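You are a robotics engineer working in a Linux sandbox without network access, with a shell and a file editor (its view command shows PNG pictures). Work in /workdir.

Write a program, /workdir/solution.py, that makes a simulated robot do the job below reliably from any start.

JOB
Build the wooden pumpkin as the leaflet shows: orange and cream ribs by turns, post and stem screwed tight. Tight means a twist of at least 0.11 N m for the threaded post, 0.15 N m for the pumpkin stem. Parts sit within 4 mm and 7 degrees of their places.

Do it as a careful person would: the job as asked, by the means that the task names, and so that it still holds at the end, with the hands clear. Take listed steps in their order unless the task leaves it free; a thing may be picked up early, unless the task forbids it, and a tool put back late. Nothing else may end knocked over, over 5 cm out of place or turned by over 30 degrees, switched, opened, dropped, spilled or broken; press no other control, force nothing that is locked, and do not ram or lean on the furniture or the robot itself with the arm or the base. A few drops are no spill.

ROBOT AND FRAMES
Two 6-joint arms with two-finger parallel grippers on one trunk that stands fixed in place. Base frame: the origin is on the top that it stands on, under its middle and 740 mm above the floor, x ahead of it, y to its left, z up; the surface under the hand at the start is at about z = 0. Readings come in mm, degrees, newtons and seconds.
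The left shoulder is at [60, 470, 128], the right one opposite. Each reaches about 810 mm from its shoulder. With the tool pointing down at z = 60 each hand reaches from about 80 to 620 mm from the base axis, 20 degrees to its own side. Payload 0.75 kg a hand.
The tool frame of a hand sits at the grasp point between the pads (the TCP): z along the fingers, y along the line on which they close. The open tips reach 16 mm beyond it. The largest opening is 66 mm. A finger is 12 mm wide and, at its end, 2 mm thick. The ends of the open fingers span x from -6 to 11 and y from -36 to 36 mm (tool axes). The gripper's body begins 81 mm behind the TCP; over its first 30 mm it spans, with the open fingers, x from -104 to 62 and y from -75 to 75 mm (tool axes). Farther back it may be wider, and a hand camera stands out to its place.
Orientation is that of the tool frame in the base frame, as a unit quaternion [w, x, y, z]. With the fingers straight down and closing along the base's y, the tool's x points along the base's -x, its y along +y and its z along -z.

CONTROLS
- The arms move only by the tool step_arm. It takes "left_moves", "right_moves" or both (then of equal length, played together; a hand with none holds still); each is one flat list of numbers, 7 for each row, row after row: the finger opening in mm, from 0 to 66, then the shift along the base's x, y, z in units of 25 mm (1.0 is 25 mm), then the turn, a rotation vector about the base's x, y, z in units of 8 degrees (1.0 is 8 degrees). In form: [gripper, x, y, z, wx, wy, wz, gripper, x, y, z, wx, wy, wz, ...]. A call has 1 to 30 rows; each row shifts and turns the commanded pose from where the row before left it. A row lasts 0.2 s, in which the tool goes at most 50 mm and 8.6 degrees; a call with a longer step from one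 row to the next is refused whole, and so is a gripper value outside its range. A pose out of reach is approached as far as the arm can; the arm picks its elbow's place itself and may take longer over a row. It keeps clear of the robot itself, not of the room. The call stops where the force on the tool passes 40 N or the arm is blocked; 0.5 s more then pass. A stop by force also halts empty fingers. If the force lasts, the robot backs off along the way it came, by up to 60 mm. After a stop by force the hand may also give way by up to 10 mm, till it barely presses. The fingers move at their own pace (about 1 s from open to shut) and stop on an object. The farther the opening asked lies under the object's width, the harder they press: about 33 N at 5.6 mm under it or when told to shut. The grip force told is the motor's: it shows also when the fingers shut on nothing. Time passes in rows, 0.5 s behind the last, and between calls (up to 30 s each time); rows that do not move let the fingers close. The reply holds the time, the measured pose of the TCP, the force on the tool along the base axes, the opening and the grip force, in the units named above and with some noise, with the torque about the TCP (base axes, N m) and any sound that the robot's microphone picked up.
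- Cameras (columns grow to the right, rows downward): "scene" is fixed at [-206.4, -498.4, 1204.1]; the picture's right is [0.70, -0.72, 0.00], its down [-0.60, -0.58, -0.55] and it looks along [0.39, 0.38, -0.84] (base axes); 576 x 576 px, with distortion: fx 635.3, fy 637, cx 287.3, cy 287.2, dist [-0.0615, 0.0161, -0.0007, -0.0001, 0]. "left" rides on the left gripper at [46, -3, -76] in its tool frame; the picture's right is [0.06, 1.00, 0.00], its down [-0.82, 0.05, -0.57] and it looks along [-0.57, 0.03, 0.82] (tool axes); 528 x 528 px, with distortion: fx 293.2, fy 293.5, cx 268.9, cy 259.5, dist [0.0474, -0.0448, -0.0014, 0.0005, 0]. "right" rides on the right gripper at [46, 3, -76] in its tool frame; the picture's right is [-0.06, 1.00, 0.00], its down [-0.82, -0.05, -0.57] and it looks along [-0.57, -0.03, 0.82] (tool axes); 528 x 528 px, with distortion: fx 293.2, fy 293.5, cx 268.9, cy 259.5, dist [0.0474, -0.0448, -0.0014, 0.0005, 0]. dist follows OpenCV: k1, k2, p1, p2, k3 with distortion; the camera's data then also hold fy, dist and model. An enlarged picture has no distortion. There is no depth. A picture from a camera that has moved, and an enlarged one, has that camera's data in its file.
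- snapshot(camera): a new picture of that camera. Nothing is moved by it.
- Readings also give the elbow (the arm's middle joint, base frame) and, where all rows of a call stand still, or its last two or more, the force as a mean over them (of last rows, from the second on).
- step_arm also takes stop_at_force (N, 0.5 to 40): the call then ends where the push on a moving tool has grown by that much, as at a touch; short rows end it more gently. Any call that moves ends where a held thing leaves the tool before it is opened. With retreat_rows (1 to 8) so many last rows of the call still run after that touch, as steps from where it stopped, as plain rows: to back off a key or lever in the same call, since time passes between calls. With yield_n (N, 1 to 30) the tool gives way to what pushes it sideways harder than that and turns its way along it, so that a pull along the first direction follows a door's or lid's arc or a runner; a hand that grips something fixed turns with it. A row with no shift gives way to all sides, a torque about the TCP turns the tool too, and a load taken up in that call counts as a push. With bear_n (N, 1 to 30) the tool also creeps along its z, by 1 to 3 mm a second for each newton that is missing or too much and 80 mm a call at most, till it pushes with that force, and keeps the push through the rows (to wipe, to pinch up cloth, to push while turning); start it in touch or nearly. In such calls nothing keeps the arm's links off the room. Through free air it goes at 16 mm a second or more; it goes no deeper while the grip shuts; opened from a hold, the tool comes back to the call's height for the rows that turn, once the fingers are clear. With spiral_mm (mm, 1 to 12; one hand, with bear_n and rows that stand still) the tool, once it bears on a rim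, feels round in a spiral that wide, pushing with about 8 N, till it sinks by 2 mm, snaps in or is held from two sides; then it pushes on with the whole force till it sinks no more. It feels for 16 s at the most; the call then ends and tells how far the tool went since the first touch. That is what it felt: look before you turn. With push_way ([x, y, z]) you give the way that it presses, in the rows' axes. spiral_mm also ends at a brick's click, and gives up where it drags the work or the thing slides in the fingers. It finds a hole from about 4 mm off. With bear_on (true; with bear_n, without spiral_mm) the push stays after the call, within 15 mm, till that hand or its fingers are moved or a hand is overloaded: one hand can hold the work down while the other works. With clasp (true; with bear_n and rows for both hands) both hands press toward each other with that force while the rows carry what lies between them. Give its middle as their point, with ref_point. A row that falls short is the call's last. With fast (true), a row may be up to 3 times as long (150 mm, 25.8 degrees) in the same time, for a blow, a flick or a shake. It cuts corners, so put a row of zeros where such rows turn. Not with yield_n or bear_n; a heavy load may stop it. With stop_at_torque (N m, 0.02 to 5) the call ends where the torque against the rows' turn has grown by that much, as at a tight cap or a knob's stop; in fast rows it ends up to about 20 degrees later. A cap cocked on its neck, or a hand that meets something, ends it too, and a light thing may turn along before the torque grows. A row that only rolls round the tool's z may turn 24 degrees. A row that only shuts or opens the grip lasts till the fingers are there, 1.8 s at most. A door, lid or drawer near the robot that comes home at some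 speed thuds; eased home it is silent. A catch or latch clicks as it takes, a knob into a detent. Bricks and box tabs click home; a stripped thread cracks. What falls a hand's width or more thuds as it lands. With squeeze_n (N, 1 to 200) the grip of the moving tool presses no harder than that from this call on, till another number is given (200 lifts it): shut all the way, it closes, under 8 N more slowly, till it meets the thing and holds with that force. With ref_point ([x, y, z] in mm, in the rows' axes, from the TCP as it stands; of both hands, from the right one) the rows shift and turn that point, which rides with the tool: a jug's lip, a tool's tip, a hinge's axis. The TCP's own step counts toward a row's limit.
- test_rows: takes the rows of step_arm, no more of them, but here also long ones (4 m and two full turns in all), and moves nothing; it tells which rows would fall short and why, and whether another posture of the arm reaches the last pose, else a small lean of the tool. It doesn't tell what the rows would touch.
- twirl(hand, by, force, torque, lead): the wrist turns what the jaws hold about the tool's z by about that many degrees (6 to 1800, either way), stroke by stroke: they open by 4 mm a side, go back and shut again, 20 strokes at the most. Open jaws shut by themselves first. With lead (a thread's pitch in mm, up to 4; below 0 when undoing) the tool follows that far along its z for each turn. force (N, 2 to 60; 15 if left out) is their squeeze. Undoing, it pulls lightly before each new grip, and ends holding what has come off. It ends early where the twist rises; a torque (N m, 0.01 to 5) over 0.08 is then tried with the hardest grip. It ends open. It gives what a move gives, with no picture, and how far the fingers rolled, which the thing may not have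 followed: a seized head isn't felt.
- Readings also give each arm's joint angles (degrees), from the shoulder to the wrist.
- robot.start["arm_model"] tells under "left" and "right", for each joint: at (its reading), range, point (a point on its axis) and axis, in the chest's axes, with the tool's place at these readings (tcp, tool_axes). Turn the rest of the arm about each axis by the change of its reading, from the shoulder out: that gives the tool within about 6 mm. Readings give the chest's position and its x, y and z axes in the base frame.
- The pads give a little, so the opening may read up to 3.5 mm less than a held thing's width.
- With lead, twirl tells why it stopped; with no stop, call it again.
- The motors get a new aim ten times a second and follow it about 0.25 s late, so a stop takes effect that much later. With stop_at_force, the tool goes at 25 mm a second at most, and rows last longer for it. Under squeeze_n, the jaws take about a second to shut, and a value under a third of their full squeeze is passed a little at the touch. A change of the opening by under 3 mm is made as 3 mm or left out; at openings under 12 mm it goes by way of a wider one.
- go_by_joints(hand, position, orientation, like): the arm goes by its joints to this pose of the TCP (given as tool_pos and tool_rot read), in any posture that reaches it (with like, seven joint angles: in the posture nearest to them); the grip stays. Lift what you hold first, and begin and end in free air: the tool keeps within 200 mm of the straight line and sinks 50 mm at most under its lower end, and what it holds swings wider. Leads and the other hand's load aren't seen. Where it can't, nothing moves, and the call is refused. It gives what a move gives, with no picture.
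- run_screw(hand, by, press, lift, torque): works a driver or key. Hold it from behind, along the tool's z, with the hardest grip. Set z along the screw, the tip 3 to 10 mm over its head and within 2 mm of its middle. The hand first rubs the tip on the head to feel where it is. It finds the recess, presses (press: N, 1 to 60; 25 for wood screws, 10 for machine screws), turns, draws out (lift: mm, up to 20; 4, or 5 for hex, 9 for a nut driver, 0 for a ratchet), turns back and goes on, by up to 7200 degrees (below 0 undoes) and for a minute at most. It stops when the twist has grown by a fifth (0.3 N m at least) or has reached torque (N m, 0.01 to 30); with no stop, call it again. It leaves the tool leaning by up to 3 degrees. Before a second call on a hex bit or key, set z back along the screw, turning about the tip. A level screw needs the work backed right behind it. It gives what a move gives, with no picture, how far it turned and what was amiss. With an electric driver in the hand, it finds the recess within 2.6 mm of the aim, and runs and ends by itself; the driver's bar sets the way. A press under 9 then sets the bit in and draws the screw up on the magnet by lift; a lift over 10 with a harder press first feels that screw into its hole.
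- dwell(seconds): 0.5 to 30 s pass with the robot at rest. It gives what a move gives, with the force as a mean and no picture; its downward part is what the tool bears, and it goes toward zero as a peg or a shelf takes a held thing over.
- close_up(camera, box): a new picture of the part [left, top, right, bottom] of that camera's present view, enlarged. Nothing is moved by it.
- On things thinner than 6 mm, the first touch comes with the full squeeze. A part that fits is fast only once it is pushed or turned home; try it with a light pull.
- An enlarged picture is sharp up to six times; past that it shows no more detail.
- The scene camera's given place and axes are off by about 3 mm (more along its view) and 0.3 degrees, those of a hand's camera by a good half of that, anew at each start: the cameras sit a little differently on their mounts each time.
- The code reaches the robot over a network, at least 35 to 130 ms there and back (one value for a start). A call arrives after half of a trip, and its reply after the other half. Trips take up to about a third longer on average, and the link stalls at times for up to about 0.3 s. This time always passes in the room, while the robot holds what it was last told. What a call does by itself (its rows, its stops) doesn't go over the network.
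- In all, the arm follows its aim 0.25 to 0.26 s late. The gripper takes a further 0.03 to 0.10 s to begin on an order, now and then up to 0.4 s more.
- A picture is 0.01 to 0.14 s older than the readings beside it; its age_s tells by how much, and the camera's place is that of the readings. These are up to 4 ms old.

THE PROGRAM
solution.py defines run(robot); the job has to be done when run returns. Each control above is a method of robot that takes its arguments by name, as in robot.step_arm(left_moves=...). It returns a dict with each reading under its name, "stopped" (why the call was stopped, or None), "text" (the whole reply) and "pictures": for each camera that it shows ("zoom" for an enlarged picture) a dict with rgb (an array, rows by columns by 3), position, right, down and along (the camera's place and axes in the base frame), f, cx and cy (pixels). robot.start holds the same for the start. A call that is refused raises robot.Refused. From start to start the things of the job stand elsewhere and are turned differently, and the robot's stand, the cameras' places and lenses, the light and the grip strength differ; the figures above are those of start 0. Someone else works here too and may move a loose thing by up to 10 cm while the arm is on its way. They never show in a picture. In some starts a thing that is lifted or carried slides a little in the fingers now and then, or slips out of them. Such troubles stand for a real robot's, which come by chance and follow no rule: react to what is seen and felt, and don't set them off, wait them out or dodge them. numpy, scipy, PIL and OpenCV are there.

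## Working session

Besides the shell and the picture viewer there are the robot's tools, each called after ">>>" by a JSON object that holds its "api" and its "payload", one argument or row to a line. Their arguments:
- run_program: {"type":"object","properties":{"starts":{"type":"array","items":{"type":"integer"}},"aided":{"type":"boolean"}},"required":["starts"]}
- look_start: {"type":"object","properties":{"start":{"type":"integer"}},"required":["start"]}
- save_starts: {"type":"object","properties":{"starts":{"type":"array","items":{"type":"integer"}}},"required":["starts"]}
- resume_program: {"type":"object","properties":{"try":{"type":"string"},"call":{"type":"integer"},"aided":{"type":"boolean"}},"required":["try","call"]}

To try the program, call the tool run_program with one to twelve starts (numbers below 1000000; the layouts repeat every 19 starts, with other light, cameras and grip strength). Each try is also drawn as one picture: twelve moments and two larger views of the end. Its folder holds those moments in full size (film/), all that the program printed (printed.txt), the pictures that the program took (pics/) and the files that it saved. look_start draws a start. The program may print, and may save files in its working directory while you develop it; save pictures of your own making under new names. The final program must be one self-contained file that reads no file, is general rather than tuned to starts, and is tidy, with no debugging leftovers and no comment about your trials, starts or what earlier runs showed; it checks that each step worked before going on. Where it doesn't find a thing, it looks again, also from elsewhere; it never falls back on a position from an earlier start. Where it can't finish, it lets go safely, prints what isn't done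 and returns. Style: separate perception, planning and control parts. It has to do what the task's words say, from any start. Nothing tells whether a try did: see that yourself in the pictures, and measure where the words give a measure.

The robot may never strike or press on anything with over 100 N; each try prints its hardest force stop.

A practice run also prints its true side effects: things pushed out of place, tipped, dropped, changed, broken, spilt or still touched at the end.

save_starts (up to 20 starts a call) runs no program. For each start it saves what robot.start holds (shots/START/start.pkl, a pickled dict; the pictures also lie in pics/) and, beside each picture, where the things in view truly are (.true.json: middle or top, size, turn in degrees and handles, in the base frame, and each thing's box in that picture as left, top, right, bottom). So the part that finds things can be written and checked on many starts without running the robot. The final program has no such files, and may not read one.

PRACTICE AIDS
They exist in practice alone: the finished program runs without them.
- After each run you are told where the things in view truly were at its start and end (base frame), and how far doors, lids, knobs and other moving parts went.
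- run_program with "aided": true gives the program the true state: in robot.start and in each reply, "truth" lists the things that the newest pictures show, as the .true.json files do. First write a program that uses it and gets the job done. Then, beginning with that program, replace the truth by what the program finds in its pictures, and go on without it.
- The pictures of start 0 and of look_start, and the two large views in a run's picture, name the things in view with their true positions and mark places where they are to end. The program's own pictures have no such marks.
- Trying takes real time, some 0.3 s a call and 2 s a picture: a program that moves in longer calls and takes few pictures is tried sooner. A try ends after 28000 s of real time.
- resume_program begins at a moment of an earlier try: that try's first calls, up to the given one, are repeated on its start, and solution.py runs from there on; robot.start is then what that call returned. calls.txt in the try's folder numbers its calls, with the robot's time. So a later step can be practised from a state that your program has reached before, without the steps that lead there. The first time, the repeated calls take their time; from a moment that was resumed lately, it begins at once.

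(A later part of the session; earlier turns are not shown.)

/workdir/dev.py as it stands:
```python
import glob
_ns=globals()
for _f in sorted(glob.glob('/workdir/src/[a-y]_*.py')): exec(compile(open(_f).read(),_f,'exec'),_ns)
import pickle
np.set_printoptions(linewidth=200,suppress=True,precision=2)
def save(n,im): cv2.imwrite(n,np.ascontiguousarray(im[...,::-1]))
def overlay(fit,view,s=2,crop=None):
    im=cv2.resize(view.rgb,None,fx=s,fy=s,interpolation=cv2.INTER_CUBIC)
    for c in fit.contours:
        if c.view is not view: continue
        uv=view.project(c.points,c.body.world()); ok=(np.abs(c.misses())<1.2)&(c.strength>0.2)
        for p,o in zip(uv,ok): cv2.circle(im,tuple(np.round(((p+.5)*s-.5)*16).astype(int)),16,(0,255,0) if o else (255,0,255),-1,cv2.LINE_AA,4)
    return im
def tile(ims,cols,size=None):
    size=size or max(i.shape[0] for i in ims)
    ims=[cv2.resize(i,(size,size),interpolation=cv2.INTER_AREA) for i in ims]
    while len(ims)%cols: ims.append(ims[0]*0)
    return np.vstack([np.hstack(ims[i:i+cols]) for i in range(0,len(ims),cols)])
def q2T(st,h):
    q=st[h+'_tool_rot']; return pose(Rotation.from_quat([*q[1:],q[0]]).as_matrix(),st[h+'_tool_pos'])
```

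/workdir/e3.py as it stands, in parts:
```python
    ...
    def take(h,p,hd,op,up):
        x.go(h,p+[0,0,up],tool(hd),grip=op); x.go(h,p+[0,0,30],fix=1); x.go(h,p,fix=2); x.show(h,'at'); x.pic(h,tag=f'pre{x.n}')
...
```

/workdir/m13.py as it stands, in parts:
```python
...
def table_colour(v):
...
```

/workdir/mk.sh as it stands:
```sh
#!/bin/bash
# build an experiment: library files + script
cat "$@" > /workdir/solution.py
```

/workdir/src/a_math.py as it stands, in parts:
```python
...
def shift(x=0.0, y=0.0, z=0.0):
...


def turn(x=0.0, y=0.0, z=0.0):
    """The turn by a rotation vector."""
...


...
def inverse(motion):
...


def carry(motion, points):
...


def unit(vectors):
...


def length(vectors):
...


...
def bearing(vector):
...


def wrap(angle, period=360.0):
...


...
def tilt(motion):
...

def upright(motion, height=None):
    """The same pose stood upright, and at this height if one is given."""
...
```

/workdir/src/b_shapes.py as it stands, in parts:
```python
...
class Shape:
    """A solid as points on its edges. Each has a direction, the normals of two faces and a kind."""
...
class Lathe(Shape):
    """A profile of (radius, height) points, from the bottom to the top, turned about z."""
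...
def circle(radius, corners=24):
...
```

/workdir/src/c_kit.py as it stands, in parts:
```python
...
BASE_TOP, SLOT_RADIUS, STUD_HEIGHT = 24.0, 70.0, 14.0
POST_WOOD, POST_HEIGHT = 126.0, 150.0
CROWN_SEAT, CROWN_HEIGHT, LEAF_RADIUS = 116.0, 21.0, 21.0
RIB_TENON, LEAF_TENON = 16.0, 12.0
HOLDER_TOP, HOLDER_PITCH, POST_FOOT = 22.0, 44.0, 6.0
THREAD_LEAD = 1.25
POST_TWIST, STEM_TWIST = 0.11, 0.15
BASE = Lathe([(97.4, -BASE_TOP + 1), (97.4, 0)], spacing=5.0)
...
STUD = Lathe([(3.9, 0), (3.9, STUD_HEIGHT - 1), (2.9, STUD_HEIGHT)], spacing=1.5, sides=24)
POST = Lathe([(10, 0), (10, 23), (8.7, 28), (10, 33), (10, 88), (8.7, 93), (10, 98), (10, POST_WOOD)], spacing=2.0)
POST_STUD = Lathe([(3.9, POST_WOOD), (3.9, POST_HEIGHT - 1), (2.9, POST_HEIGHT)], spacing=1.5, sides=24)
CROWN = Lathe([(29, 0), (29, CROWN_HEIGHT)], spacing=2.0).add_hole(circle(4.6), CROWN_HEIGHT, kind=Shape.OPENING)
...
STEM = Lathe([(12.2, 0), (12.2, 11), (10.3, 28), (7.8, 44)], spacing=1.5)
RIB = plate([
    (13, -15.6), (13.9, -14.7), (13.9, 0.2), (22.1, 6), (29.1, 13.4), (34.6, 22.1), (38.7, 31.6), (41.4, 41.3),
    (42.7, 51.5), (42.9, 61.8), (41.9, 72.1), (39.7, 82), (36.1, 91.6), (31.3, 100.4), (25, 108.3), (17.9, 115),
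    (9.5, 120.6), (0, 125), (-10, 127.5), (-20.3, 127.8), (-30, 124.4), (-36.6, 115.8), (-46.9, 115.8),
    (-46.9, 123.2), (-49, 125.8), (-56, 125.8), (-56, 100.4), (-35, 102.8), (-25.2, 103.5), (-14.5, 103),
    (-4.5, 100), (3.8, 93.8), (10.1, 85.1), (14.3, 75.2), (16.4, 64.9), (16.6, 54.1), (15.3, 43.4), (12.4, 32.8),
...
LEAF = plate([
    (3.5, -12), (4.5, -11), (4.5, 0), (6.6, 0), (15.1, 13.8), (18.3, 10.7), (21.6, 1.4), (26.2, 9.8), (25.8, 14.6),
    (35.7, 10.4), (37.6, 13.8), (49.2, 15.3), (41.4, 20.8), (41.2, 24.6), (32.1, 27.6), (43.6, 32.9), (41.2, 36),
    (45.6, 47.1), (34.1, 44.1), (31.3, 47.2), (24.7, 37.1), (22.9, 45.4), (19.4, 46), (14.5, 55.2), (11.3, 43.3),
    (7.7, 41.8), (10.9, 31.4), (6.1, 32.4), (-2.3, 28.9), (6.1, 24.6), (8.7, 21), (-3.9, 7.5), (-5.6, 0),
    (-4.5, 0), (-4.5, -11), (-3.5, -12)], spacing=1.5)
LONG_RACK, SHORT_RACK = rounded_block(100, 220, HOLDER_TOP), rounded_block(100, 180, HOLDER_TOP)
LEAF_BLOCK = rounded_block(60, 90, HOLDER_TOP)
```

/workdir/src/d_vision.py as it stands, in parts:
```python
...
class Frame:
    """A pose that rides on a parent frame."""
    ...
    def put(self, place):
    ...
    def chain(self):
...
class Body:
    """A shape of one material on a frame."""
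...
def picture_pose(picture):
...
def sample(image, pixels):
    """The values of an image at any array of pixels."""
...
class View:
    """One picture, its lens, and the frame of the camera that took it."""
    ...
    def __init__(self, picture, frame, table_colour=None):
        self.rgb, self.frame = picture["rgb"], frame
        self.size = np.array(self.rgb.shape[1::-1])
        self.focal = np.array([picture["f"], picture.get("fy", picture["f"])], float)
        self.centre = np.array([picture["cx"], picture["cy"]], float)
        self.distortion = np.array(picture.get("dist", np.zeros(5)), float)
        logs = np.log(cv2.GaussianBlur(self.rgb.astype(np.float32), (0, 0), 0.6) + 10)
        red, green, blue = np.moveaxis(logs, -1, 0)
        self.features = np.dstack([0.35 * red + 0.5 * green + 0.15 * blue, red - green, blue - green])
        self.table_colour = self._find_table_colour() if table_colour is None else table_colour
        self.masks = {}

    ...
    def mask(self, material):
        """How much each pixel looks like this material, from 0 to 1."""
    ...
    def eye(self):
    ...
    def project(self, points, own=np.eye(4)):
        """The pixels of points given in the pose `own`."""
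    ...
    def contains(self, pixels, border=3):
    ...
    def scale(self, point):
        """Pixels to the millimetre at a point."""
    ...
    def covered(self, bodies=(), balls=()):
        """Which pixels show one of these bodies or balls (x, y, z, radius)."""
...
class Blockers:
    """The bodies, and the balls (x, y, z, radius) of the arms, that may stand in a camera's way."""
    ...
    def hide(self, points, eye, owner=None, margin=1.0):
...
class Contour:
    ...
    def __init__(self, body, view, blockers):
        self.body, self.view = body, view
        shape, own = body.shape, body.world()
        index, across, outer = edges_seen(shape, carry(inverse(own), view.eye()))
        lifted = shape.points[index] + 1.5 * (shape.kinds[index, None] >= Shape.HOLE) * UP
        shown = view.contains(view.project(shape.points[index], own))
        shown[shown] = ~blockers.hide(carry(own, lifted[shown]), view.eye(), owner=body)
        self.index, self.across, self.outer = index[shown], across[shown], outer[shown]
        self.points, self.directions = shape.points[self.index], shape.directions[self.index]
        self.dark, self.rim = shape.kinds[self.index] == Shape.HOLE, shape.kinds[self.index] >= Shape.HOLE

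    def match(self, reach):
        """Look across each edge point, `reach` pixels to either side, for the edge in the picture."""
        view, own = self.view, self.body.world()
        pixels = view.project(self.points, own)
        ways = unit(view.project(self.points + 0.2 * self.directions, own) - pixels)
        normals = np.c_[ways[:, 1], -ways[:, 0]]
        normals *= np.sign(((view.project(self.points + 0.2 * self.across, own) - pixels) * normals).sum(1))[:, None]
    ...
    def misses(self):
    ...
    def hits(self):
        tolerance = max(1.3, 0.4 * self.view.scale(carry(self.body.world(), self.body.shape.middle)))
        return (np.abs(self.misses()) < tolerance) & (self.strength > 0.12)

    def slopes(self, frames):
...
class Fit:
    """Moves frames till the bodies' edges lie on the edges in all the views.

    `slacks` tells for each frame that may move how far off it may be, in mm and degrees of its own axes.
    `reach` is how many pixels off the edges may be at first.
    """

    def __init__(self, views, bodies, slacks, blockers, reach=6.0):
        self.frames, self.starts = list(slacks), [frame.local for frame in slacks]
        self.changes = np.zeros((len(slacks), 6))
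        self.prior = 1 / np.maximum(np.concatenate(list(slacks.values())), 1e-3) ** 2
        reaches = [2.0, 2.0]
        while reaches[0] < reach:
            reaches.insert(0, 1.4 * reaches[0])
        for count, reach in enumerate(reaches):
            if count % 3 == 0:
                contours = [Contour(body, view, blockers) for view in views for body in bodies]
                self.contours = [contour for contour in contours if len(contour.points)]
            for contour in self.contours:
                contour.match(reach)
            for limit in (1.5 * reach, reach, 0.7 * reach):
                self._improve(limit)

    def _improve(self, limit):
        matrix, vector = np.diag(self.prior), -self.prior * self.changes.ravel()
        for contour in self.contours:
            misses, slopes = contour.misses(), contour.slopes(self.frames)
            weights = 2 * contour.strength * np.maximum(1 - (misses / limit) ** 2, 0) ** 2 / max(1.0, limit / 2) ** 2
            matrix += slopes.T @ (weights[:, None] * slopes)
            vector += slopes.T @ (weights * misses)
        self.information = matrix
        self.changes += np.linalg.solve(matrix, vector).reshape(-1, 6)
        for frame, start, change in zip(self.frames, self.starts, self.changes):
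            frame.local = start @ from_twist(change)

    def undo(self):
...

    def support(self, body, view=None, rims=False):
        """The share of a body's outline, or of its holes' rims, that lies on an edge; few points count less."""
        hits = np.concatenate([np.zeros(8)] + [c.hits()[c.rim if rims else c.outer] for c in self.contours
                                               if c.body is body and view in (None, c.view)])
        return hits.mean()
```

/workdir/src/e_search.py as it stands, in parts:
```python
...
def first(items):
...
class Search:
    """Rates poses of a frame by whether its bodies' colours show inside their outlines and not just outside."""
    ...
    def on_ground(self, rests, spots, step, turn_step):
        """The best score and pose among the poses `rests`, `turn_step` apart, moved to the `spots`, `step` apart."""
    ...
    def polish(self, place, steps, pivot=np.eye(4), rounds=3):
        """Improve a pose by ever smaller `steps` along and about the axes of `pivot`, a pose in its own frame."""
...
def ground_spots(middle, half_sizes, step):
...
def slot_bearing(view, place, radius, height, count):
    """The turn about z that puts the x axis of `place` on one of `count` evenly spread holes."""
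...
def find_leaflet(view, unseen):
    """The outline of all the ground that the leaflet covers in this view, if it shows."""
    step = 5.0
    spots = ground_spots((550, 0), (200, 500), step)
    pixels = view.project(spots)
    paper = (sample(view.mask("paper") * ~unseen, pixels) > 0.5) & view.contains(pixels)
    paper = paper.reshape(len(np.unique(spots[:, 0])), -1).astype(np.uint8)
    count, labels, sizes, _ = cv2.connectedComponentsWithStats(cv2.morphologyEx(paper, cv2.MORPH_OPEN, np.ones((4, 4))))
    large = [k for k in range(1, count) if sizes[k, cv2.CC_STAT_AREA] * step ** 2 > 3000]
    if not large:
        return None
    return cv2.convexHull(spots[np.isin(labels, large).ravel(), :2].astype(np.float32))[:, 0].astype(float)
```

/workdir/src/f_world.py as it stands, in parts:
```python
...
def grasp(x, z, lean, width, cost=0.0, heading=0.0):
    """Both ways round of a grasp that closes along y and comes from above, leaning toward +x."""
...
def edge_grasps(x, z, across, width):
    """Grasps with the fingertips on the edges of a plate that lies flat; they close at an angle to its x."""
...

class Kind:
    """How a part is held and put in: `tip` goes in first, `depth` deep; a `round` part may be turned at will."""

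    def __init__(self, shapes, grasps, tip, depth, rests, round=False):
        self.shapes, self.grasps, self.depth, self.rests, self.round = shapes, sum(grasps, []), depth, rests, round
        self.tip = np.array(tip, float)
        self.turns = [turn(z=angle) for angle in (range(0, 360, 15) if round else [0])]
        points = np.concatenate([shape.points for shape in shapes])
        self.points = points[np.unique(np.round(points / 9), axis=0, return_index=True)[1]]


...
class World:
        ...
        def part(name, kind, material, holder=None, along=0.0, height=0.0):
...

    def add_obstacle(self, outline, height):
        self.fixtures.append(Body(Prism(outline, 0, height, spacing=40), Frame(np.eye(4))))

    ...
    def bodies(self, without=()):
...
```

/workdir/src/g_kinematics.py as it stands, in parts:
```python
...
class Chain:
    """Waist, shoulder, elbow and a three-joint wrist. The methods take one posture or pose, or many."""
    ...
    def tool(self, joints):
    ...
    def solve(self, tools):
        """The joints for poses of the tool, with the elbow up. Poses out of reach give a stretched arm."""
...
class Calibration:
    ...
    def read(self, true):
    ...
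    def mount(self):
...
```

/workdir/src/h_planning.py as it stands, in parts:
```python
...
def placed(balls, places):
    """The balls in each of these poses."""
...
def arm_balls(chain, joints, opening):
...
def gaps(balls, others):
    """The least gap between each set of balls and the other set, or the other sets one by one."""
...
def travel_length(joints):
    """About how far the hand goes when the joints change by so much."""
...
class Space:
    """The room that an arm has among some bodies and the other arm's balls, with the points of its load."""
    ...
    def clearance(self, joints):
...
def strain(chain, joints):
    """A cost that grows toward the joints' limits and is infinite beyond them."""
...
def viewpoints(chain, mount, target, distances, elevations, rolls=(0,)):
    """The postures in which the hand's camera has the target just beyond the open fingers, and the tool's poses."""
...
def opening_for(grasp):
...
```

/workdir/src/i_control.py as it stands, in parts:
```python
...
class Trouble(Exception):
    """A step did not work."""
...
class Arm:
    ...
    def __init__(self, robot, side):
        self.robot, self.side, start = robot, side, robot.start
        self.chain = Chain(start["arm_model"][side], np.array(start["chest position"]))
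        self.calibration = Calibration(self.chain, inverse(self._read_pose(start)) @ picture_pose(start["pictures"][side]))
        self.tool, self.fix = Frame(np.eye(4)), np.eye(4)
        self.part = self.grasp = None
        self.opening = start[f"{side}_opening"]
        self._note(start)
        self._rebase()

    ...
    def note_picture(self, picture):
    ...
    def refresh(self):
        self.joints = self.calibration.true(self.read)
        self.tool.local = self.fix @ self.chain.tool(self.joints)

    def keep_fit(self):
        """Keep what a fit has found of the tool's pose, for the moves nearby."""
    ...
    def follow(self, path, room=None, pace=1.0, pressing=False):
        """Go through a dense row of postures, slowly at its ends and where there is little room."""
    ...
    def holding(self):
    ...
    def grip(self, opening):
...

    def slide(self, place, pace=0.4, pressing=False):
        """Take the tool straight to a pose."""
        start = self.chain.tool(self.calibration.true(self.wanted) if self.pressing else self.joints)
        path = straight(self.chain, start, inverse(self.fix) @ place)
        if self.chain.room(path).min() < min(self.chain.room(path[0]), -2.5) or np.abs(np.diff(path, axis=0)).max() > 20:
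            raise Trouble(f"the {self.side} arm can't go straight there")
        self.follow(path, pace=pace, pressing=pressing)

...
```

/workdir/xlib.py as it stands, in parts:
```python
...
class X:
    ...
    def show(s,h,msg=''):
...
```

```bash
cd /workdir; python - <<'E'
import re
p='src/d_vision.py'; s=open(p).read()
s=s.replace('''        self.dark, self.rim = shape.kinds[self.index] == Shape.HOLE, shape.kinds[self.index] >= Shape.HOLE

    def match(self, reach):
        """Look across each edge point, `reach` pixels to either side, for the edge in the picture."""
        view, own = self.view, self.body.world()
''','''        self.dark, self.rim = shape.kinds[self.index] == Shape.HOLE, shape.kinds[self.index] >= Shape.HOLE
        self.scale = view.scale(carry(own, shape.middle))

    def match(self, millimetres):
        """Look across each edge point, this far to either side, for the edge in the picture."""
        view, own = self.view, self.body.world()
        self.reach = reach = np.clip(millimetres * self.scale, 2, 40)
''')
s=s.replace('''        tolerance = max(1.3, 0.4 * self.view.scale(carry(self.body.world(), self.body.shape.middle)))
        return (np.abs(self.misses()) < tolerance) & (self.strength > 0.12)
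''','''        return (np.abs(self.misses()) < max(1.3, 0.5 * self.scale)) & (self.strength > 0.12)
''')
s=s.replace('''    `reach` is how many pixels off the edges may be at first.''','''    `reach` is how many mm off the edges may be at first.''')
s=s.replace('''        reaches = [2.0, 2.0]
        while reaches[0] < reach:
            reaches.insert(0, 1.4 * reaches[0])
''','''        reaches = [0.8, 0.8]
        while reaches[0] < reach:
            reaches.insert(0, 1.5 * reaches[0])
''')
s=s.replace('''            for limit in (1.5 * reach, reach, 0.7 * reach):
                self._improve(limit)

    def _improve(self, limit):''','''            for share in (1.5, 1.0, 0.7):
                self._improve(share)

    def _improve(self, share):''')
s=s.replace('''            misses, slopes = contour.misses(), contour.slopes(self.frames)
''','''            misses, slopes, limit = contour.misses(), contour.slopes(self.frames), share * contour.reach
''')
s=s.replace('''    def support(self, body''','''    def doubt(self, body, point, other):
        """How unsure the level offset is between a point of one body and another body, in mm."""
        place, slopes = carry(body.world(), point), []
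        for frame in self.frames:
            sign, own = (frame in body.frame.chain()) - (frame in other.frame.chain()), frame.world()
            slopes.append(sign * TWIST_UNITS * np.c_[own[:3, :3], np.cross(own[:3, :3].T, place - own[:3, 3]).T])
        level = np.concatenate(slopes, 1)[:2]
        return np.sqrt(np.linalg.eigvalsh(level @ np.linalg.solve(self.information, level.T)).max())

    def support(self, body''')
open(p,'w').write(s)

p='src/f_world.py'; s=open(p).read()
a=s.index('class Kind:'); b=s.index('    def add_obstacle')
s=s[:a]+'''def spun(rest, step=15):
    return [turn(z=angle) @ rest for angle in range(0, 360, step)]


class Kind:
    """What is known of a sort of thing.

    `rests` are the poses in which it stays on the table, and `slots` the radius, height and number of its slots.
    A part's `tip` goes in first, `depth` deep; a `round` part may be turned at will.
    """

    def __init__(self, shapes, rests, grasps=(), tip=(0, 0, 0), depth=0.0, round=False, slots=None):
        self.shapes, self.rests, self.grasps, self.slots = shapes, rests, sum(grasps, []), slots
        self.tip, self.depth, self.round = np.array(tip, float), depth, round
        self.turns = spun(np.eye(4)) if round else [np.eye(4)]
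        points = np.concatenate([shape.points for shape in shapes])
        self.points = points[np.unique(np.round(points / 9), axis=0, return_index=True)[1]]


BASE_KIND = Kind([BASE, STUD], [shift(z=BASE_TOP)], slots=(SLOT_RADIUS, 0, 8))
PLATE_RESTS = spun(shift(z=3) @ turn(x=90), 12) + spun(shift(z=3) @ turn(x=-90), 12)
RIB_KIND = Kind([RIB], PLATE_RESTS, [
    *(grasp(-8, 117, lean, 6) for lean in (-30, -20, -10, 0, 10, 20, 30)),
    *(grasp(9, 108, lean, 6, 0.2) for lean in (10, 20, 30, 40, 50)),
    *(grasp(25, 86, lean, 6, 0.6) for lean in (40, 55, 70)),
    *(grasp(-28, 116, lean, 6, 1.0) for lean in (-45, -30, -15)),
    grasp(31, 58, 90, 6, 3.0), edge_grasps(29.7, 58, 0, 26.3), edge_grasps(21, 26, -27, 27)],
    tip=(0, 0, -RIB_TENON), depth=RIB_TENON)
LEAF_KIND = Kind([LEAF], PLATE_RESTS, [
    *(grasp(20, 35, lean, 6) for lean in (-20, -10, 0, 10, 20)),
    *(grasp(27, 32, lean, 6, 0.3) for lean in (30, 45, 60)),
    grasp(33, 24, 90, 6, 2.0), edge_grasps(6.5, 10, -38, 12)],
    tip=(0, 0, -LEAF_TENON), depth=LEAF_TENON)
POST_KIND = Kind([POST, POST_STUD], spun(shift(z=10) @ turn(y=90), 10), [
    *(grasp(0, 114, lean, 20) for lean in (0, 10, 20, 30)),
    *(grasp(0, height, lean, 20, 1.0) for height in (55, 75) for lean in (45, 60, 75, 90))],
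    depth=STUD_HEIGHT, round=True)
STEM_KIND = Kind([STEM], [np.eye(4), *spun(shift(z=12.5) @ turn(y=96), 24)], [
    *(grasp(0, 25, lean, 23) for lean in (0, 10, 20, 30)),
    *(grasp(0, 14, lean, 24, 1.0) for lean in (60, 75, 90, 105))],
    depth=POST_HEIGHT - CROWN_SEAT - CROWN_HEIGHT, round=True)
CROWN_KIND = Kind([CROWN], [np.eye(4), shift(z=CROWN_HEIGHT) @ turn(x=180)], [
    grasp(0, height, lean, 58, cost, heading) for heading in range(0, 360, 15)
    for height, lean, cost in ((22, 0, 0), (22, 12, 0), (21, 25, 0), (10, 90, 2), (-1, 180, 2))],
    tip=(0, 0, 10), depth=POST_HEIGHT - POST_WOOD, slots=(LEAF_RADIUS, CROWN_HEIGHT, 2))


class Thing:
    """A part, a holder or the base. Things that stand in another one, or are held, ride on its frame."""

    def __init__(self, name, kind, material, holder=None, along=0.0, height=0.0):
        self.name, self.kind, self.material = name, kind, material
        self.frame = Frame(shift(0, along * HOLDER_PITCH, height), holder and holder.frame)
        self.bodies = [Body(shape, self.frame, None if count else material) for count, shape in enumerate(kind.shapes)]
        self.body = self.bodies[0]

    def world(self):
        return self.frame.world()

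    def points(self):
        return carry(self.world(), self.kind.points)


class World:
    """The things of the job, as far as they have been found, and the fixed obstacles."""

    def __init__(self, shoulders):
        self.base = Thing("base", BASE_KIND, "walnut")
        self.holders = long_rack, short_rack, block = [
            Thing(name, Kind([shape], spun(np.eye(4), 12)), "pine")
            for name, shape in (("long rack", LONG_RACK), ("short rack", SHORT_RACK), ("leaf block", LEAF_BLOCK))]
        self.ribs = [Thing(f"{colour} rib", RIB_KIND, colour, rack, start + k, HOLDER_TOP)
                     for rack, start, colours in ((long_rack, -2, "orange orange cream cream"),
                                                  (short_rack, -1.5, "orange cream orange cream"))
                     for k, colour in enumerate(colours.split())]
        self.leaves = [Thing("leaf", LEAF_KIND, "green", block, along, HOLDER_TOP) for along in (-0.5, 0.5)]
        self.post = Thing("post", POST_KIND, "walnut", long_rack, 2, POST_FOOT)
        self.crown, self.stem = Thing("crown", CROWN_KIND, "green"), Thing("stem", STEM_KIND, "bark")
        self.things = [self.base, *self.holders, *self.ribs, *self.leaves, self.post, self.crown, self.stem]
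        self.missing = [thing for thing in self.things if thing.frame.parent is None]
        pedestal = Lathe([(105, 0), (105, 20), (72, 30), (62, 150)], spacing=20, sides=12)
        self.fixtures = [Body(Lathe([(48, 0), (48, 70), (26, 90), (26, 900)], spacing=40, sides=12), Frame(np.eye(4))),
                         *(Body(pedestal, Frame(shift(x, y))) for x, y, _ in shoulders)]

'''+s[b:]
open(p,'w').write(s)

p='src/i_control.py'; s=open(p).read()
s=s.replace('''        self.part = self.grasp = None
''','''        self.pads, self.eye = Frame(np.eye(4), self.tool), Frame(np.eye(4), self.tool)
        self.part = self.grasp = None
''')
s=s.replace('''        self.tool.local = self.fix @ self.chain.tool(self.joints)
''','''        self.tool.local, self.eye.local = self.fix @ self.chain.tool(self.joints), self.calibration.mount()
''')
s=s.replace('''    def slide(self''','''    def take(self, part, grasp, spin=np.eye(4)):
        """Shut the fingers on a part, which rides on the hand from then on."""
        self.grip(0.0)
        self.grasp = grasp
        if not self.holding() or self.gap > grasp.width + 3:
            self.grip(opening_for(grasp))
            raise Trouble(f"the {self.side} hand missed the {part.name}")
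        self.part, self.pads.local = part, np.eye(4)
        part.frame.parent, part.frame.local = self.pads, inverse(grasp.place)

    def let_go(self):
        self.part = None
        self.grip(opening_for(self.grasp))

    def in_hand(self):
        """The pose of the held part in the tool frame."""
        return self.pads.local @ self.part.frame.local

    def slide(self''').replace("def take(self, part, grasp, spin=np.eye(4))","def take(self, part, grasp)")
open(p,'w').write(s)
E
cat > src/j_eyes.py <<'E'
# =====================================================================================
# Perception: keeping the world in line with what the cameras show
# =====================================================================================

class Camera:
    """The scene camera, or the one on an arm."""

    def __init__(self, robot, name, arm=None):
        picture = robot.start["pictures"][name]
        self.robot, self.name, self.arm = robot, name, arm
        self.frame = arm.eye if arm else Frame(picture_pose(picture))
        self.lens = View(picture, self.frame, np.zeros(3) if arm else None)

    def view(self, points=None, margin=12.0):
        """A new picture: the whole one, or an enlarged one of these points."""
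        if points is None:
            picture = self.robot.snapshot(camera=self.name)["pictures"][self.name]
        else:
            size = self.lens.size[0]
            pixels = np.clip(self.lens.project(points), 0, size)
            half = np.ptp(pixels, axis=0).max() / 2 + margin * self.lens.scale(points.mean(0))
            half = np.clip(half, size / 12, size / 2 - 1)
            middle = np.clip((pixels.min(0) + pixels.max(0)) / 2, half, size - half)
            box = np.r_[middle - half, middle + half].tolist()
            picture = self.robot.close_up(camera=self.name, box=box)["pictures"]["zoom"]
        if self.arm:
            self.arm.note_picture(picture)
        return View(picture, self.frame, self.lens.table_colour)


class Eyes:
    """Finds things and measures their poses, and with them those of the hands."""
    HAND_SLACK = (1.5, 1.5, 1.5, 0.5, 0.5, 0.5)
    SCENE_SLACK = (0.5, 0.5, 2, 0.1, 0.1, 0.05)
    PAD_SLACK = (3, 1, 3, 1, 4, 1)
    SEATED_SLACK = (0.3, 0.3, 0.5, 1, 1, 1)
    LOOSE_SLACK = (4, 4, 4, 5, 5, 5)
    TABLE = (330, 0), (330, 560)

    def __init__(self, robot, world, arms):
        self.world, self.arms = world, arms
        self.scene = Camera(robot, "scene")
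        self.cameras = {arm: Camera(robot, arm.side, arm) for arm in arms}

    def balls(self):
        return np.concatenate([arm.balls() for arm in self.arms])

    def fit(self, views, things, reach=4.0, loose=()):
        """Fit things, the hands that hold or see them and the scene camera to the views."""
        slacks = {}
        for thing in things:
            holder = next((arm for arm in self.arms if arm.pads is thing.frame.parent), None)
            if holder:
                slacks.update({holder.pads: self.PAD_SLACK, holder.tool: self.HAND_SLACK})
            elif thing in loose:
                slacks[thing.frame] = self.LOOSE_SLACK
            elif thing.frame.parent:
                slacks[thing.frame] = self.SEATED_SLACK
            else:
                thing.frame.put(upright(thing.world(), thing.kind.rests[0][2, 3]))
                slacks[thing.frame] = (reach, reach, 0, 0, 0, 2 * reach)
        for view in views:
            if view.frame.parent:
                slacks[view.frame.parent] = self.HAND_SLACK
            elif len(views) > 1:
                slacks[view.frame] = self.SCENE_SLACK
        fit = Fit(views, [body for thing in things for body in thing.bodies], slacks,
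                  Blockers(self.world.bodies(), self.balls()), reach)
        for arm in self.arms:
            arm.keep_fit()
        return fit

    def search(self, view, thing, spots=None):
        """The best score and pose of a thing, with what it bears, on the table."""
        group = self.world.group(thing)
        others = view.covered(self.world.bodies(without=group))
        search = Search(view, thing.frame, [member.body for member in group],
                        others | view.covered(balls=self.balls()), others)
        step = np.clip(thing.body.shape.radius / 5, 4, 12)
        rests = thing.kind.rests if len(group) == 1 or len(thing.kind.rests) > 1 else spun(thing.kind.rests[0], 10)
        return search.on_ground(rests, ground_spots(*(spots or self.TABLE), step), step, 12 * (len(rests) > 1))

    def turn_to_slots(self, view, thing):
        """Turn a round thing whose slots are empty so that they lie where the view shows them."""
        if thing.kind.slots and len(self.world.group(thing)) == 1:
            by = slot_bearing(view, thing.world(), *thing.kind.slots)
            thing.frame.put(thing.world() @ turn(z=wrap(by, 360 / thing.kind.slots[2])))

    def confirm(self, camera, thing):
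        """Measure a thing on the table, with what it bears, in an enlarged picture; say whether it is there."""
        group = self.world.group(thing)
        view = camera.view(np.concatenate([member.points() for member in group]), margin=25)
        loose = [thing] if tilt(thing.world()) > 10 else []
        starts = [member.frame.local for member in group]
        fit = self.fit([view], group, reach=9, loose=loose)
        if thing.kind.slots and fit.support(thing.body, rims=True) < 0.5:
            self.turn_to_slots(view, thing)
            fit = self.fit([view], group, reach=3, loose=loose)
        if np.mean([fit.support(member.body) for member in group]) > 0.45:
            return True
        for member, start in zip(group, starts):
            member.frame.local = start
        return False

    def find(self, camera, things, spots=None):
        """Look for missing things in one picture. Those that show best are taken first."""
        view, world = camera.view(), self.world
        scores = {thing: self.search(view, thing, spots)[0] + thing.body.shape.radius / 200 for thing in things}
        for thing in sorted(things, key=scores.get, reverse=True):
            score, place = self.search(view, thing, spots)
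            if score > 0.25:
                thing.frame.put(place)
                world.missing.remove(thing)
                if not self.confirm(camera, thing):
                    world.missing.append(thing)

    def note_leaflet(self):
        view = self.scene.view()
        outline = find_leaflet(view, view.covered(balls=self.balls()))
        if outline is not None:
            self.world.add_obstacle(outline, LEAFLET_HEIGHT)

    def sight_base(self, arm):
        """Where the arm's camera is, as told by the base; None if the base does not show."""
        camera, base = self.cameras[arm], self.world.base
        view = camera.view()
        if not camera.lens.table_colour.any():
            view.table_colour = camera.lens.table_colour = view.find_table_colour()
        view.frame = Frame(arm.eye.world())
        search = Search(view, base.frame, [base.body], view.covered(balls=self.balls()))
        _, place = search.polish(base.world(), (16, 16, 0, 0, 0, 0))
        place = place @ turn(z=wrap(slot_bearing(view, place, *BASE_KIND.slots), 45))
        view.frame.put(base.world() @ inverse(place) @ view.frame.world())
        blockers = Blockers(self.world.bodies(), placed(self.balls(), view.frame.world() @ inverse(arm.eye.world())))
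        for reach in (10, 3):
            fit = Fit([view], base.bodies, {view.frame: (25, 25, 25, 6, 6, 6)}, blockers, reach)
        if min(fit.support(base.body), fit.support(base.body, rims=True)) > 0.55:
            return Sighting(arm.calibration, arm.read, inverse(base.world()) @ view.frame.world(),
                            np.linalg.inv(fit.information))
        return None

    def aim_scene(self):
        """Correct the scene camera by the base."""
        base = self.world.base
        view = self.scene.view(base.points(), margin=30)
        fit = Fit([view], base.bodies, {view.frame: (3, 3, 5, 0.3, 0.3, 0.3)},
                  Blockers(self.world.bodies(), self.balls()), reach=12)
        if fit.support(base.body) < 0.5:
            fit.undo()

    def look_at(self, arm, part):
        """Measure a part, and what it stands in, from the arm's camera; say whether it shows where it should."""
        carrier = self.world.carrier(part)
        things = self.world.group(carrier)
        view = self.cameras[arm].view(np.r_[part.points(), carrier.points()])
        fit = self.fit([view], things, loose=[part] if tilt(part.world()) > 10 else [])
        return fit.support(part.body) > 0.4

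    def gauge(self, part, onto, target, loose=()):
        """Measure a part against the thing that takes it, near the point `target`, with all the cameras."""
        things = list(dict.fromkeys([part, onto, self.world.carrier(onto)]))
        points = np.r_[part.points(), target + 45 * np.r_[np.eye(3)[:2], -np.eye(3)[:2]]]
        cameras = [camera for camera in (self.scene, *self.cameras.values())
                   if camera.lens.contains(camera.lens.project(target))]
        return self.fit([camera.view(points) for camera in cameras], things, reach=5, loose=loose)
E
sed -i 's/_find_table_colour/find_table_colour/g' src/d_vision.py
sed -i 's/^THREAD_LEAD = 1.25/THREAD_LEAD, LEAFLET_HEIGHT = 1.25, 240.0/' src/c_kit.py
python - <<'E'
exec(open('/workdir/tr.py').read())
st=start(0)
c=Chain(st['arm_model']['left'],np.array(st['chest position']))
print(c.low,c.high,c.palm,c.fore,c.upper)
for q in ([30,-8,85,0,103,0],[30,-15,85,0,100,0],[20,-20,90,0,100,0]): print(c.tool(q)[:3,3])
for s in range(19):
    p=start(s)['pictures']['scene']; v=View(p,Frame(picture_pose(p)))
    o=find_leaflet(v,np.zeros((576,576),bool))
    a=o[:,0]*np.roll(o[:,1],-1)-o[:,1]*np.roll(o[:,0],-1) if o is not None else 0
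    print(s,p['position'],None if o is None else (o.min(0),o.max(0),np.sign(a.sum())))
E
```

```text
[ -74.5 -100.    20.  -171.    20.  -171. ] [100.  66. 174. 171. 122. 171.] 199.74331027596395 300.0058832756451 [ 59.54   0.   300.07]
[327.95 624.86 301.08]
[316.63 618.32 339.06]
[313.54 562.42 336.14]
0 [-206.4 -498.4 1204.1] (array([ 415., -230.]), array([750., 295.]), np.float64(1.0))
1 [ -74.4 -567.3  863.3] (array([595., -95.]), array([750., 410.]), np.float64(1.0))
2 [119.4 551.8 879.3] (array([ 350., -355.]), array([750., 165.]), np.float64(1.0))
3 [-23.1 410.5 930.8] (array([ 350., -415.]), array([750., 475.]), np.float64(1.0))
4 [-122.8 -431.3  905.4] (array([ 570., -230.]), array([750., 240.]), np.float64(1.0))
5 [ -24.6 -490.4  887.2] (array([ 450., -250.]), array([750., 500.]), np.float64(1.0))
6 [ 185.7 -527.4  928.4] (array([ 350., -230.]), array([750., 500.]), np.float64(1.0))
7 [-250.  -502.7  820.8] (array([ 610., -260.]), array([750., 225.]), np.float64(1.0))
8 [-107.7 -481.7  878.5] (array([ 600., -255.]), array([750., 210.]), np.float64(1.0))
9 [-105.9  427.5  884.2] (array([ 390., -300.]), array([750., 500.]), np.float64(1.0))
10 [-594.3 1060.  1212.2] (array([ 350., -350.]), array([750., 220.]), np.float64(1.0))
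11 [ -30.3 -463.1  918.7] (array([ 610., -160.]), array([750., 320.]), np.float64(1.0))
12 [-105.5  468.7  846.2] (array([ 375., -295.]), array([750., 485.]), np.float64(1.0))
13 [ -493.3 -1255.7  1003.6] (array([ 440., -155.]), array([750., 375.]), np.float64(1.0))
14 [-50.7 475.3 941.7] (array([ 350., -360.]), array([750., 490.]), np.float64(1.0))
15 [ -445.4 -1167.   1163.1] (array([ 350., -105.]), array([715., 200.]), np.float64(1.0))
16 [ -267.1 -1204.5  1288.9] (array([ 595., -110.]), array([750., 500.]), np.float64(1.0))
17 [  69.7 -527.6  970. ] (array([ 595., -165.]), array([750., 315.]), np.float64(1.0))
18 [   4.9 -551.4  916.7] (array([ 545., -200.]), array([750., 265.]), np.float64(1.0))
```

```bash
cd /workdir; cat > m16.py <<'E'
from tr import *
ims=[]
for s in (0,2,3,5,6,9,10,12,13,14,15,16):
    p=start(s)['pictures']['scene']; v=View(p,Frame(picture_pose(p)))
    o=find_leaflet(v,np.zeros((576,576),bool))
    im=v.rgb.copy(); m=v.mask('paper')>0.5; im[m]=(im[m]*0.5+np.array([120,0,120])).astype(np.uint8)
    if o is not None: cv2.polylines(im,[np.round(v.project(np.c_[o,0*o[:,0]])).astype(np.int32)],True,(255,255,0),2)
    ims.append(im)
save('v/a.png',tile(ims,4,400))
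E
python m16.py
```

```text
(no output)
```

View /workdir/v/a.png

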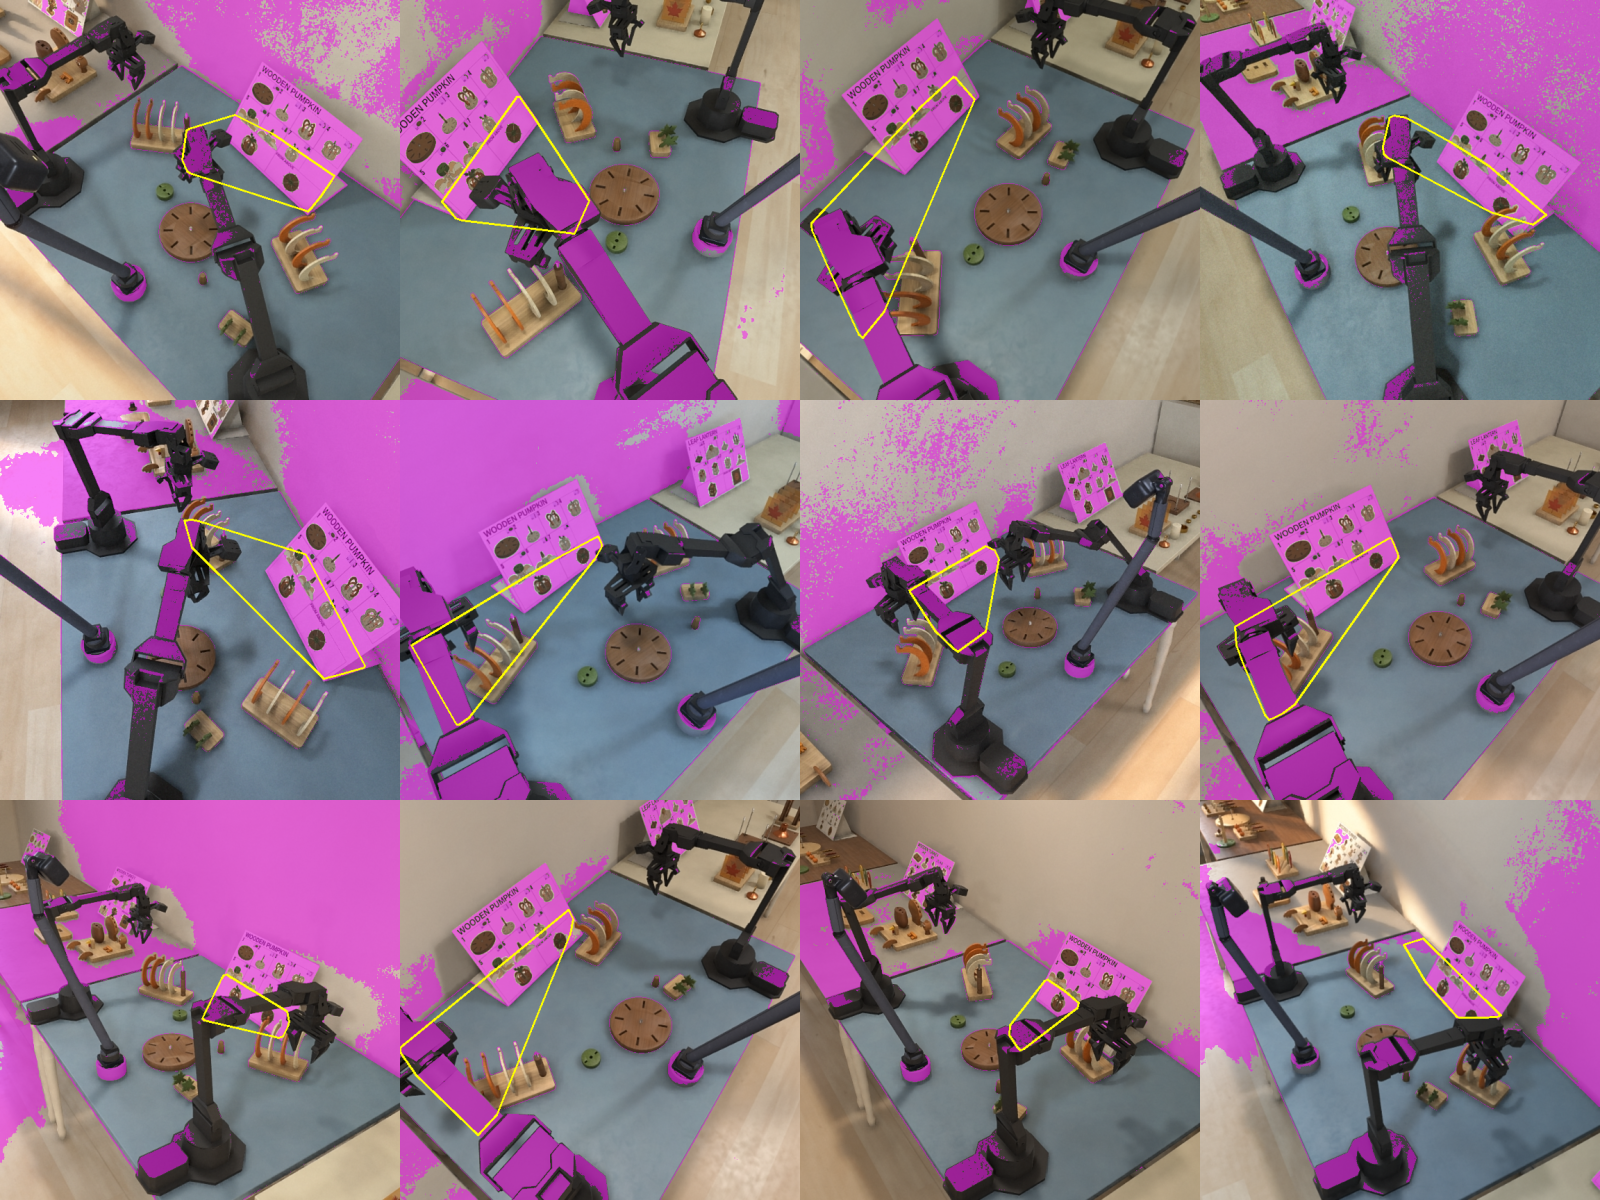

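```bash
cd /workdir; python - <<'E'
p='src/e_search.py'; s=open(p).read()
s=s.replace('''    paper = (sample(view.mask("paper") * ~unseen, pixels) > 0.5) & view.contains(pixels)
''','''    light = view.features[..., 0] > view.table_colour[0] + 0.1
    paper = (sample(view.mask("paper") * (light & ~unseen), pixels) > 0.5) & view.contains(pixels)
''')
open(p,'w').write(s)
E
cat > src/k_cell.py <<'E'
# =====================================================================================
# Control: the two arms among the things
# =====================================================================================

class Cell:
    """Moves the arms clear of all things and of each other, and takes them where they can see."""

    def __init__(self, robot):
        self.arms = [Arm(robot, side) for side in ("left", "right")]
        self.world = World([arm.chain.shoulder for arm in self.arms])
        self.eyes = Eyes(robot, self.world, self.arms)
        self.random = np.random.default_rng(0)

    def other(self, arm):
        return self.arms[1 - self.arms.index(arm)]

    def space(self, arm, others=None):
        load = carry(arm.in_hand(), arm.part.kind.points) if arm.part else np.zeros((0, 3))
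        return Space(arm.chain, arm.gap, self.world.bodies(without=[arm.part]),
                     self.other(arm).balls() if others is None else others, load)

    def travel(self, arm, goal):
        """Take an arm to a posture. The other one, if it is empty, makes way."""
        other = self.other(arm)
        if not other.part and gaps(arm_balls(arm.chain, goal, arm.gap), other.balls()) < Space.MARGIN:
            self.park(other)
        for last in (False, True):
            space = self.space(arm)
            path = space.path(arm.joints, goal, self.random)
            if path is not None:
                arm.fix = np.eye(4)
                return arm.follow(path, space.clearance(path))
            if last or other.part:
                raise Trouble(f"the {arm.side} arm finds no clear way")
            self.park(other)

    def park(self, arm, swing=30.0):
        """Take an arm up and out to its side."""
        space = self.space(arm)
        path = space.path(arm.joints, np.array([arm.chain.outward * swing, -15, 85, 0, 100, 0]), self.random)
        if path is None:
            raise Trouble(f"the {arm.side} arm finds no clear way")
        arm.fix = np.eye(4)
        arm.follow(path, space.clearance(path))

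    def vantages(self, arm, points, near, others=None, facing=None):
        """Postures from which the arm's camera sees the points, best first.

        They should be `near` a posture, clear of the balls `others`, and look along `facing` if that is given.
        """
        target, mount = points.mean(0), arm.calibration.mount()
        joints, tools = viewpoints(arm.chain, mount, target, (180, 230, 300), (20, 35, 50, 65, 80))
        room = self.space(arm, others).clearance(joints)
        joints, eyes = joints[room > 25], (tools @ mount)[room > 25, :3, 3]
        blockers = Blockers(self.world.bodies(), self.other(arm).balls())
        scores = np.array([1 - blockers.hide(points, eye).mean() for eye in eyes]) * (230 / length(eyes - target)) ** 0.5
        if facing is not None:
            scores *= 0.3 + facing(unit(target - eyes))
        return joints[np.argsort(travel_length(joints - near) / 4000 + strain(arm.chain, joints) / 30 - scores)]

    def survey(self):
        """Find all the things on the table, and learn how the arms and cameras truly stand."""
        for arm in self.arms:
            self.park(arm)
        self.eyes.note_leaflet()
        self.find_missing()
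        sightings = [sighting for arm in self.arms for sighting in self.sight_base(arm)]
        self.eyes.aim_scene()
        for thing in self.world.things[1:]:
            if thing.frame.parent is None:
                self.eyes.confirm(self.eyes.scene, thing)

    def find_missing(self):
        self.eyes.find(self.eyes.scene, list(self.world.missing))
        if self.world.missing:
            raise Trouble("not found: " + ", ".join(thing.name for thing in self.world.missing))

    def sight_base(self, arm, wanted=5):
        """Look at the base in postures that differ much, and calibrate the arms by that."""
        base = self.world.base
        joints, tools = viewpoints(arm.chain, arm.calibration.mount(), base.world()[:3, 3], (240, 290),
                                   (45, 60, 75), (-60, 0, 60))
        good = (self.space(arm).clearance(joints) > 35) & (arm.chain.room(joints) > 8)
        joints, steepness = joints[good], -(tools @ arm.calibration.mount())[good, 2, 2]
        merits, count = steepness - length(joints[:, 3:]) / 1000, 0
        apart = np.full(len(joints), np.inf)
        for _ in range(2 * wanted):
            goal = joints[np.argmax(merits)]
            self.travel(arm, goal)
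            sighting = self.eyes.sight_base(arm)
            if sighting:
                self.sightings.append(sighting)
                base.frame.put(calibrate(self.sightings, base.world())[0])
                for each in self.arms:
                    each.refresh()
                count += 1
                if count == wanted:
                    return self.park(arm)
            merits = apart = np.minimum(apart, length((joints - goal) * [2, 2, 2, 1, 1.5, 0.6]))
        raise Trouble(f"the {arm.side} hand's camera does not show the base")
E
python - <<'E'
p='/workdir/src/k_cell.py'; s=open(p).read()
s=s.replace('''        sightings = [sighting for arm in self.arms for sighting in self.sight_base(arm)]
''','''        for arm in self.arms:
            self.sight_base(arm)
''').replace('''        self.random = np.random.default_rng(0)
''','''        self.random, self.sightings = np.random.default_rng(0), []
''')
open(p,'w').write(s)
E
cat > dbg.py <<'E'

# ---- development aids ----
import time as _time, pickle as _pickle, os as _os, traceback as _tb
np.set_printoptions(linewidth=220, suppress=True, precision=2)
class _D: n=0; truth={}; t0=_time.process_time(); clock=0; pics=0; log=[]; cell=None; save=True
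def say(*a): print(f"[{_D.n:3d} {_D.clock:5.0f}s cpu{_time.process_time()-_D.t0:4.0f}]", *a, flush=True)
class Spy:
    def __init__(s, robot): s.r=robot; s.start=robot.start; s.Refused=robot.Refused; s._truth(robot.start)
    def _truth(s, r):
        t=r.get('truth')
        if t: _D.truth=t['things'] if isinstance(t,dict) else t
    def __getattr__(s, name):
        def call(**k):
            r=getattr(s.r,name)(**k); _D.n+=1; _D.clock=r.get('clock',_D.clock); s._truth(r); _D.last=r
            if r.get('stopped'): say('STOPPED',name,r['stopped'])
            for a in r:
                if a not in('stopped','text','truth','pictures','taken','clock') and not a.startswith(('left_','right_','chest')) and 'joints allow' not in a and 'times;' not in a: say('NOTE',name,a,':',r[a])
            return r
        return call
def _overlay(fit,view,size=528):
    im=view.rgb.copy(); 
    for c in fit.contours:
        if c.view is not view: continue
        uv=view.project(c.points,c.body.world())
        for p,o in zip(uv,c.hits()): cv2.circle(im,tuple(np.round(p*16).astype(int)),14,(0,255,0) if o else (255,0,255),-1,cv2.LINE_AA,4)
    return cv2.resize(im,(size,size),interpolation=cv2.INTER_AREA)
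_Fit=Fit
class Fit(_Fit):
    def __init__(s,views,bodies,slacks,blockers,reach=6.0):
        _Fit.__init__(s,views,bodies,slacks,blockers,reach)
        names={}
        if _D.cell:
            names={t.frame:t.name for t in _D.cell.world.things}
            for a in _D.cell.arms: names[a.tool]=a.side; names[a.pads]='pads'
        _D.pics+=1; tag=f'f{_D.n:04d}_{_D.pics}'
        big=[(names.get(f,'cam'),c) for f,c in zip(s.frames,s.changes) if np.abs(c).max()>0.6]
        say('  fit',tag,' '.join(f"{names.get(b.frame,'?').split()[-1]}:"+'/'.join(f'{s.support(b,v):.2f}' for v in views) for b in bodies if b.material),'|',' '.join(f'{n}{np.round(c,1)}' for n,c in big))
        if _D.save: cv2.imwrite(tag+'.jpg',np.hstack([_overlay(s,v) for v in views])[...,::-1],[cv2.IMWRITE_JPEG_QUALITY,88])
_cell_init=Cell.__init__
def _ci(s,robot): _D.cell=s; _cell_init(s,robot)
Cell.__init__=_ci
def trace(cls,*names):
    for name in names:
        def wrap_(f,name=name):
            def g(s,*a,**k):
                say(name,*[getattr(x,'name',getattr(x,'side','')) for x in (s,*a) if hasattr(x,'name') or hasattr(x,'side')])
                try: return f(s,*a,**k)
                except Trouble as e: say('TROUBLE in',name,':',e); raise
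            return g
        setattr(cls,name,wrap_(getattr(cls,name)))
def truth(*words):
    for t in _D.truth:
        if any(w in t['name'] for w in words): say('  truth',t['name'],t['centre'],'yaw',t['yaw'],'tilt',t['tilt'],t['foot_top_z'])
def show_world(cell):
    for t in cell.world.things:
        if t.frame.parent is None: say('  world',t.name,t.world()[:3,3],round(bearing(t.world()[:,0]),1),'MISSING' if t in cell.world.missing else '')
_calibrate=calibrate
def calibrate(sightings,base):
    p,m=_calibrate(sightings,base); say('  calib',p[:2,3],round(bearing(p[:,0]),2),m,sightings[-1].calibration.values); return p,m
E
cat > x1.py <<'E'
def run(robot):
    cell=Cell(Spy(robot))
    try: cell.survey()
    except Exception: print(_tb.format_exc())
    show_world(cell); truth('base','rack','block','crown','stem')
E
./mk.sh src/[a-y]_*.py dbg.py x1.py; python -c "exec(open('solution.py').read())"
```

```text
(no output)
```

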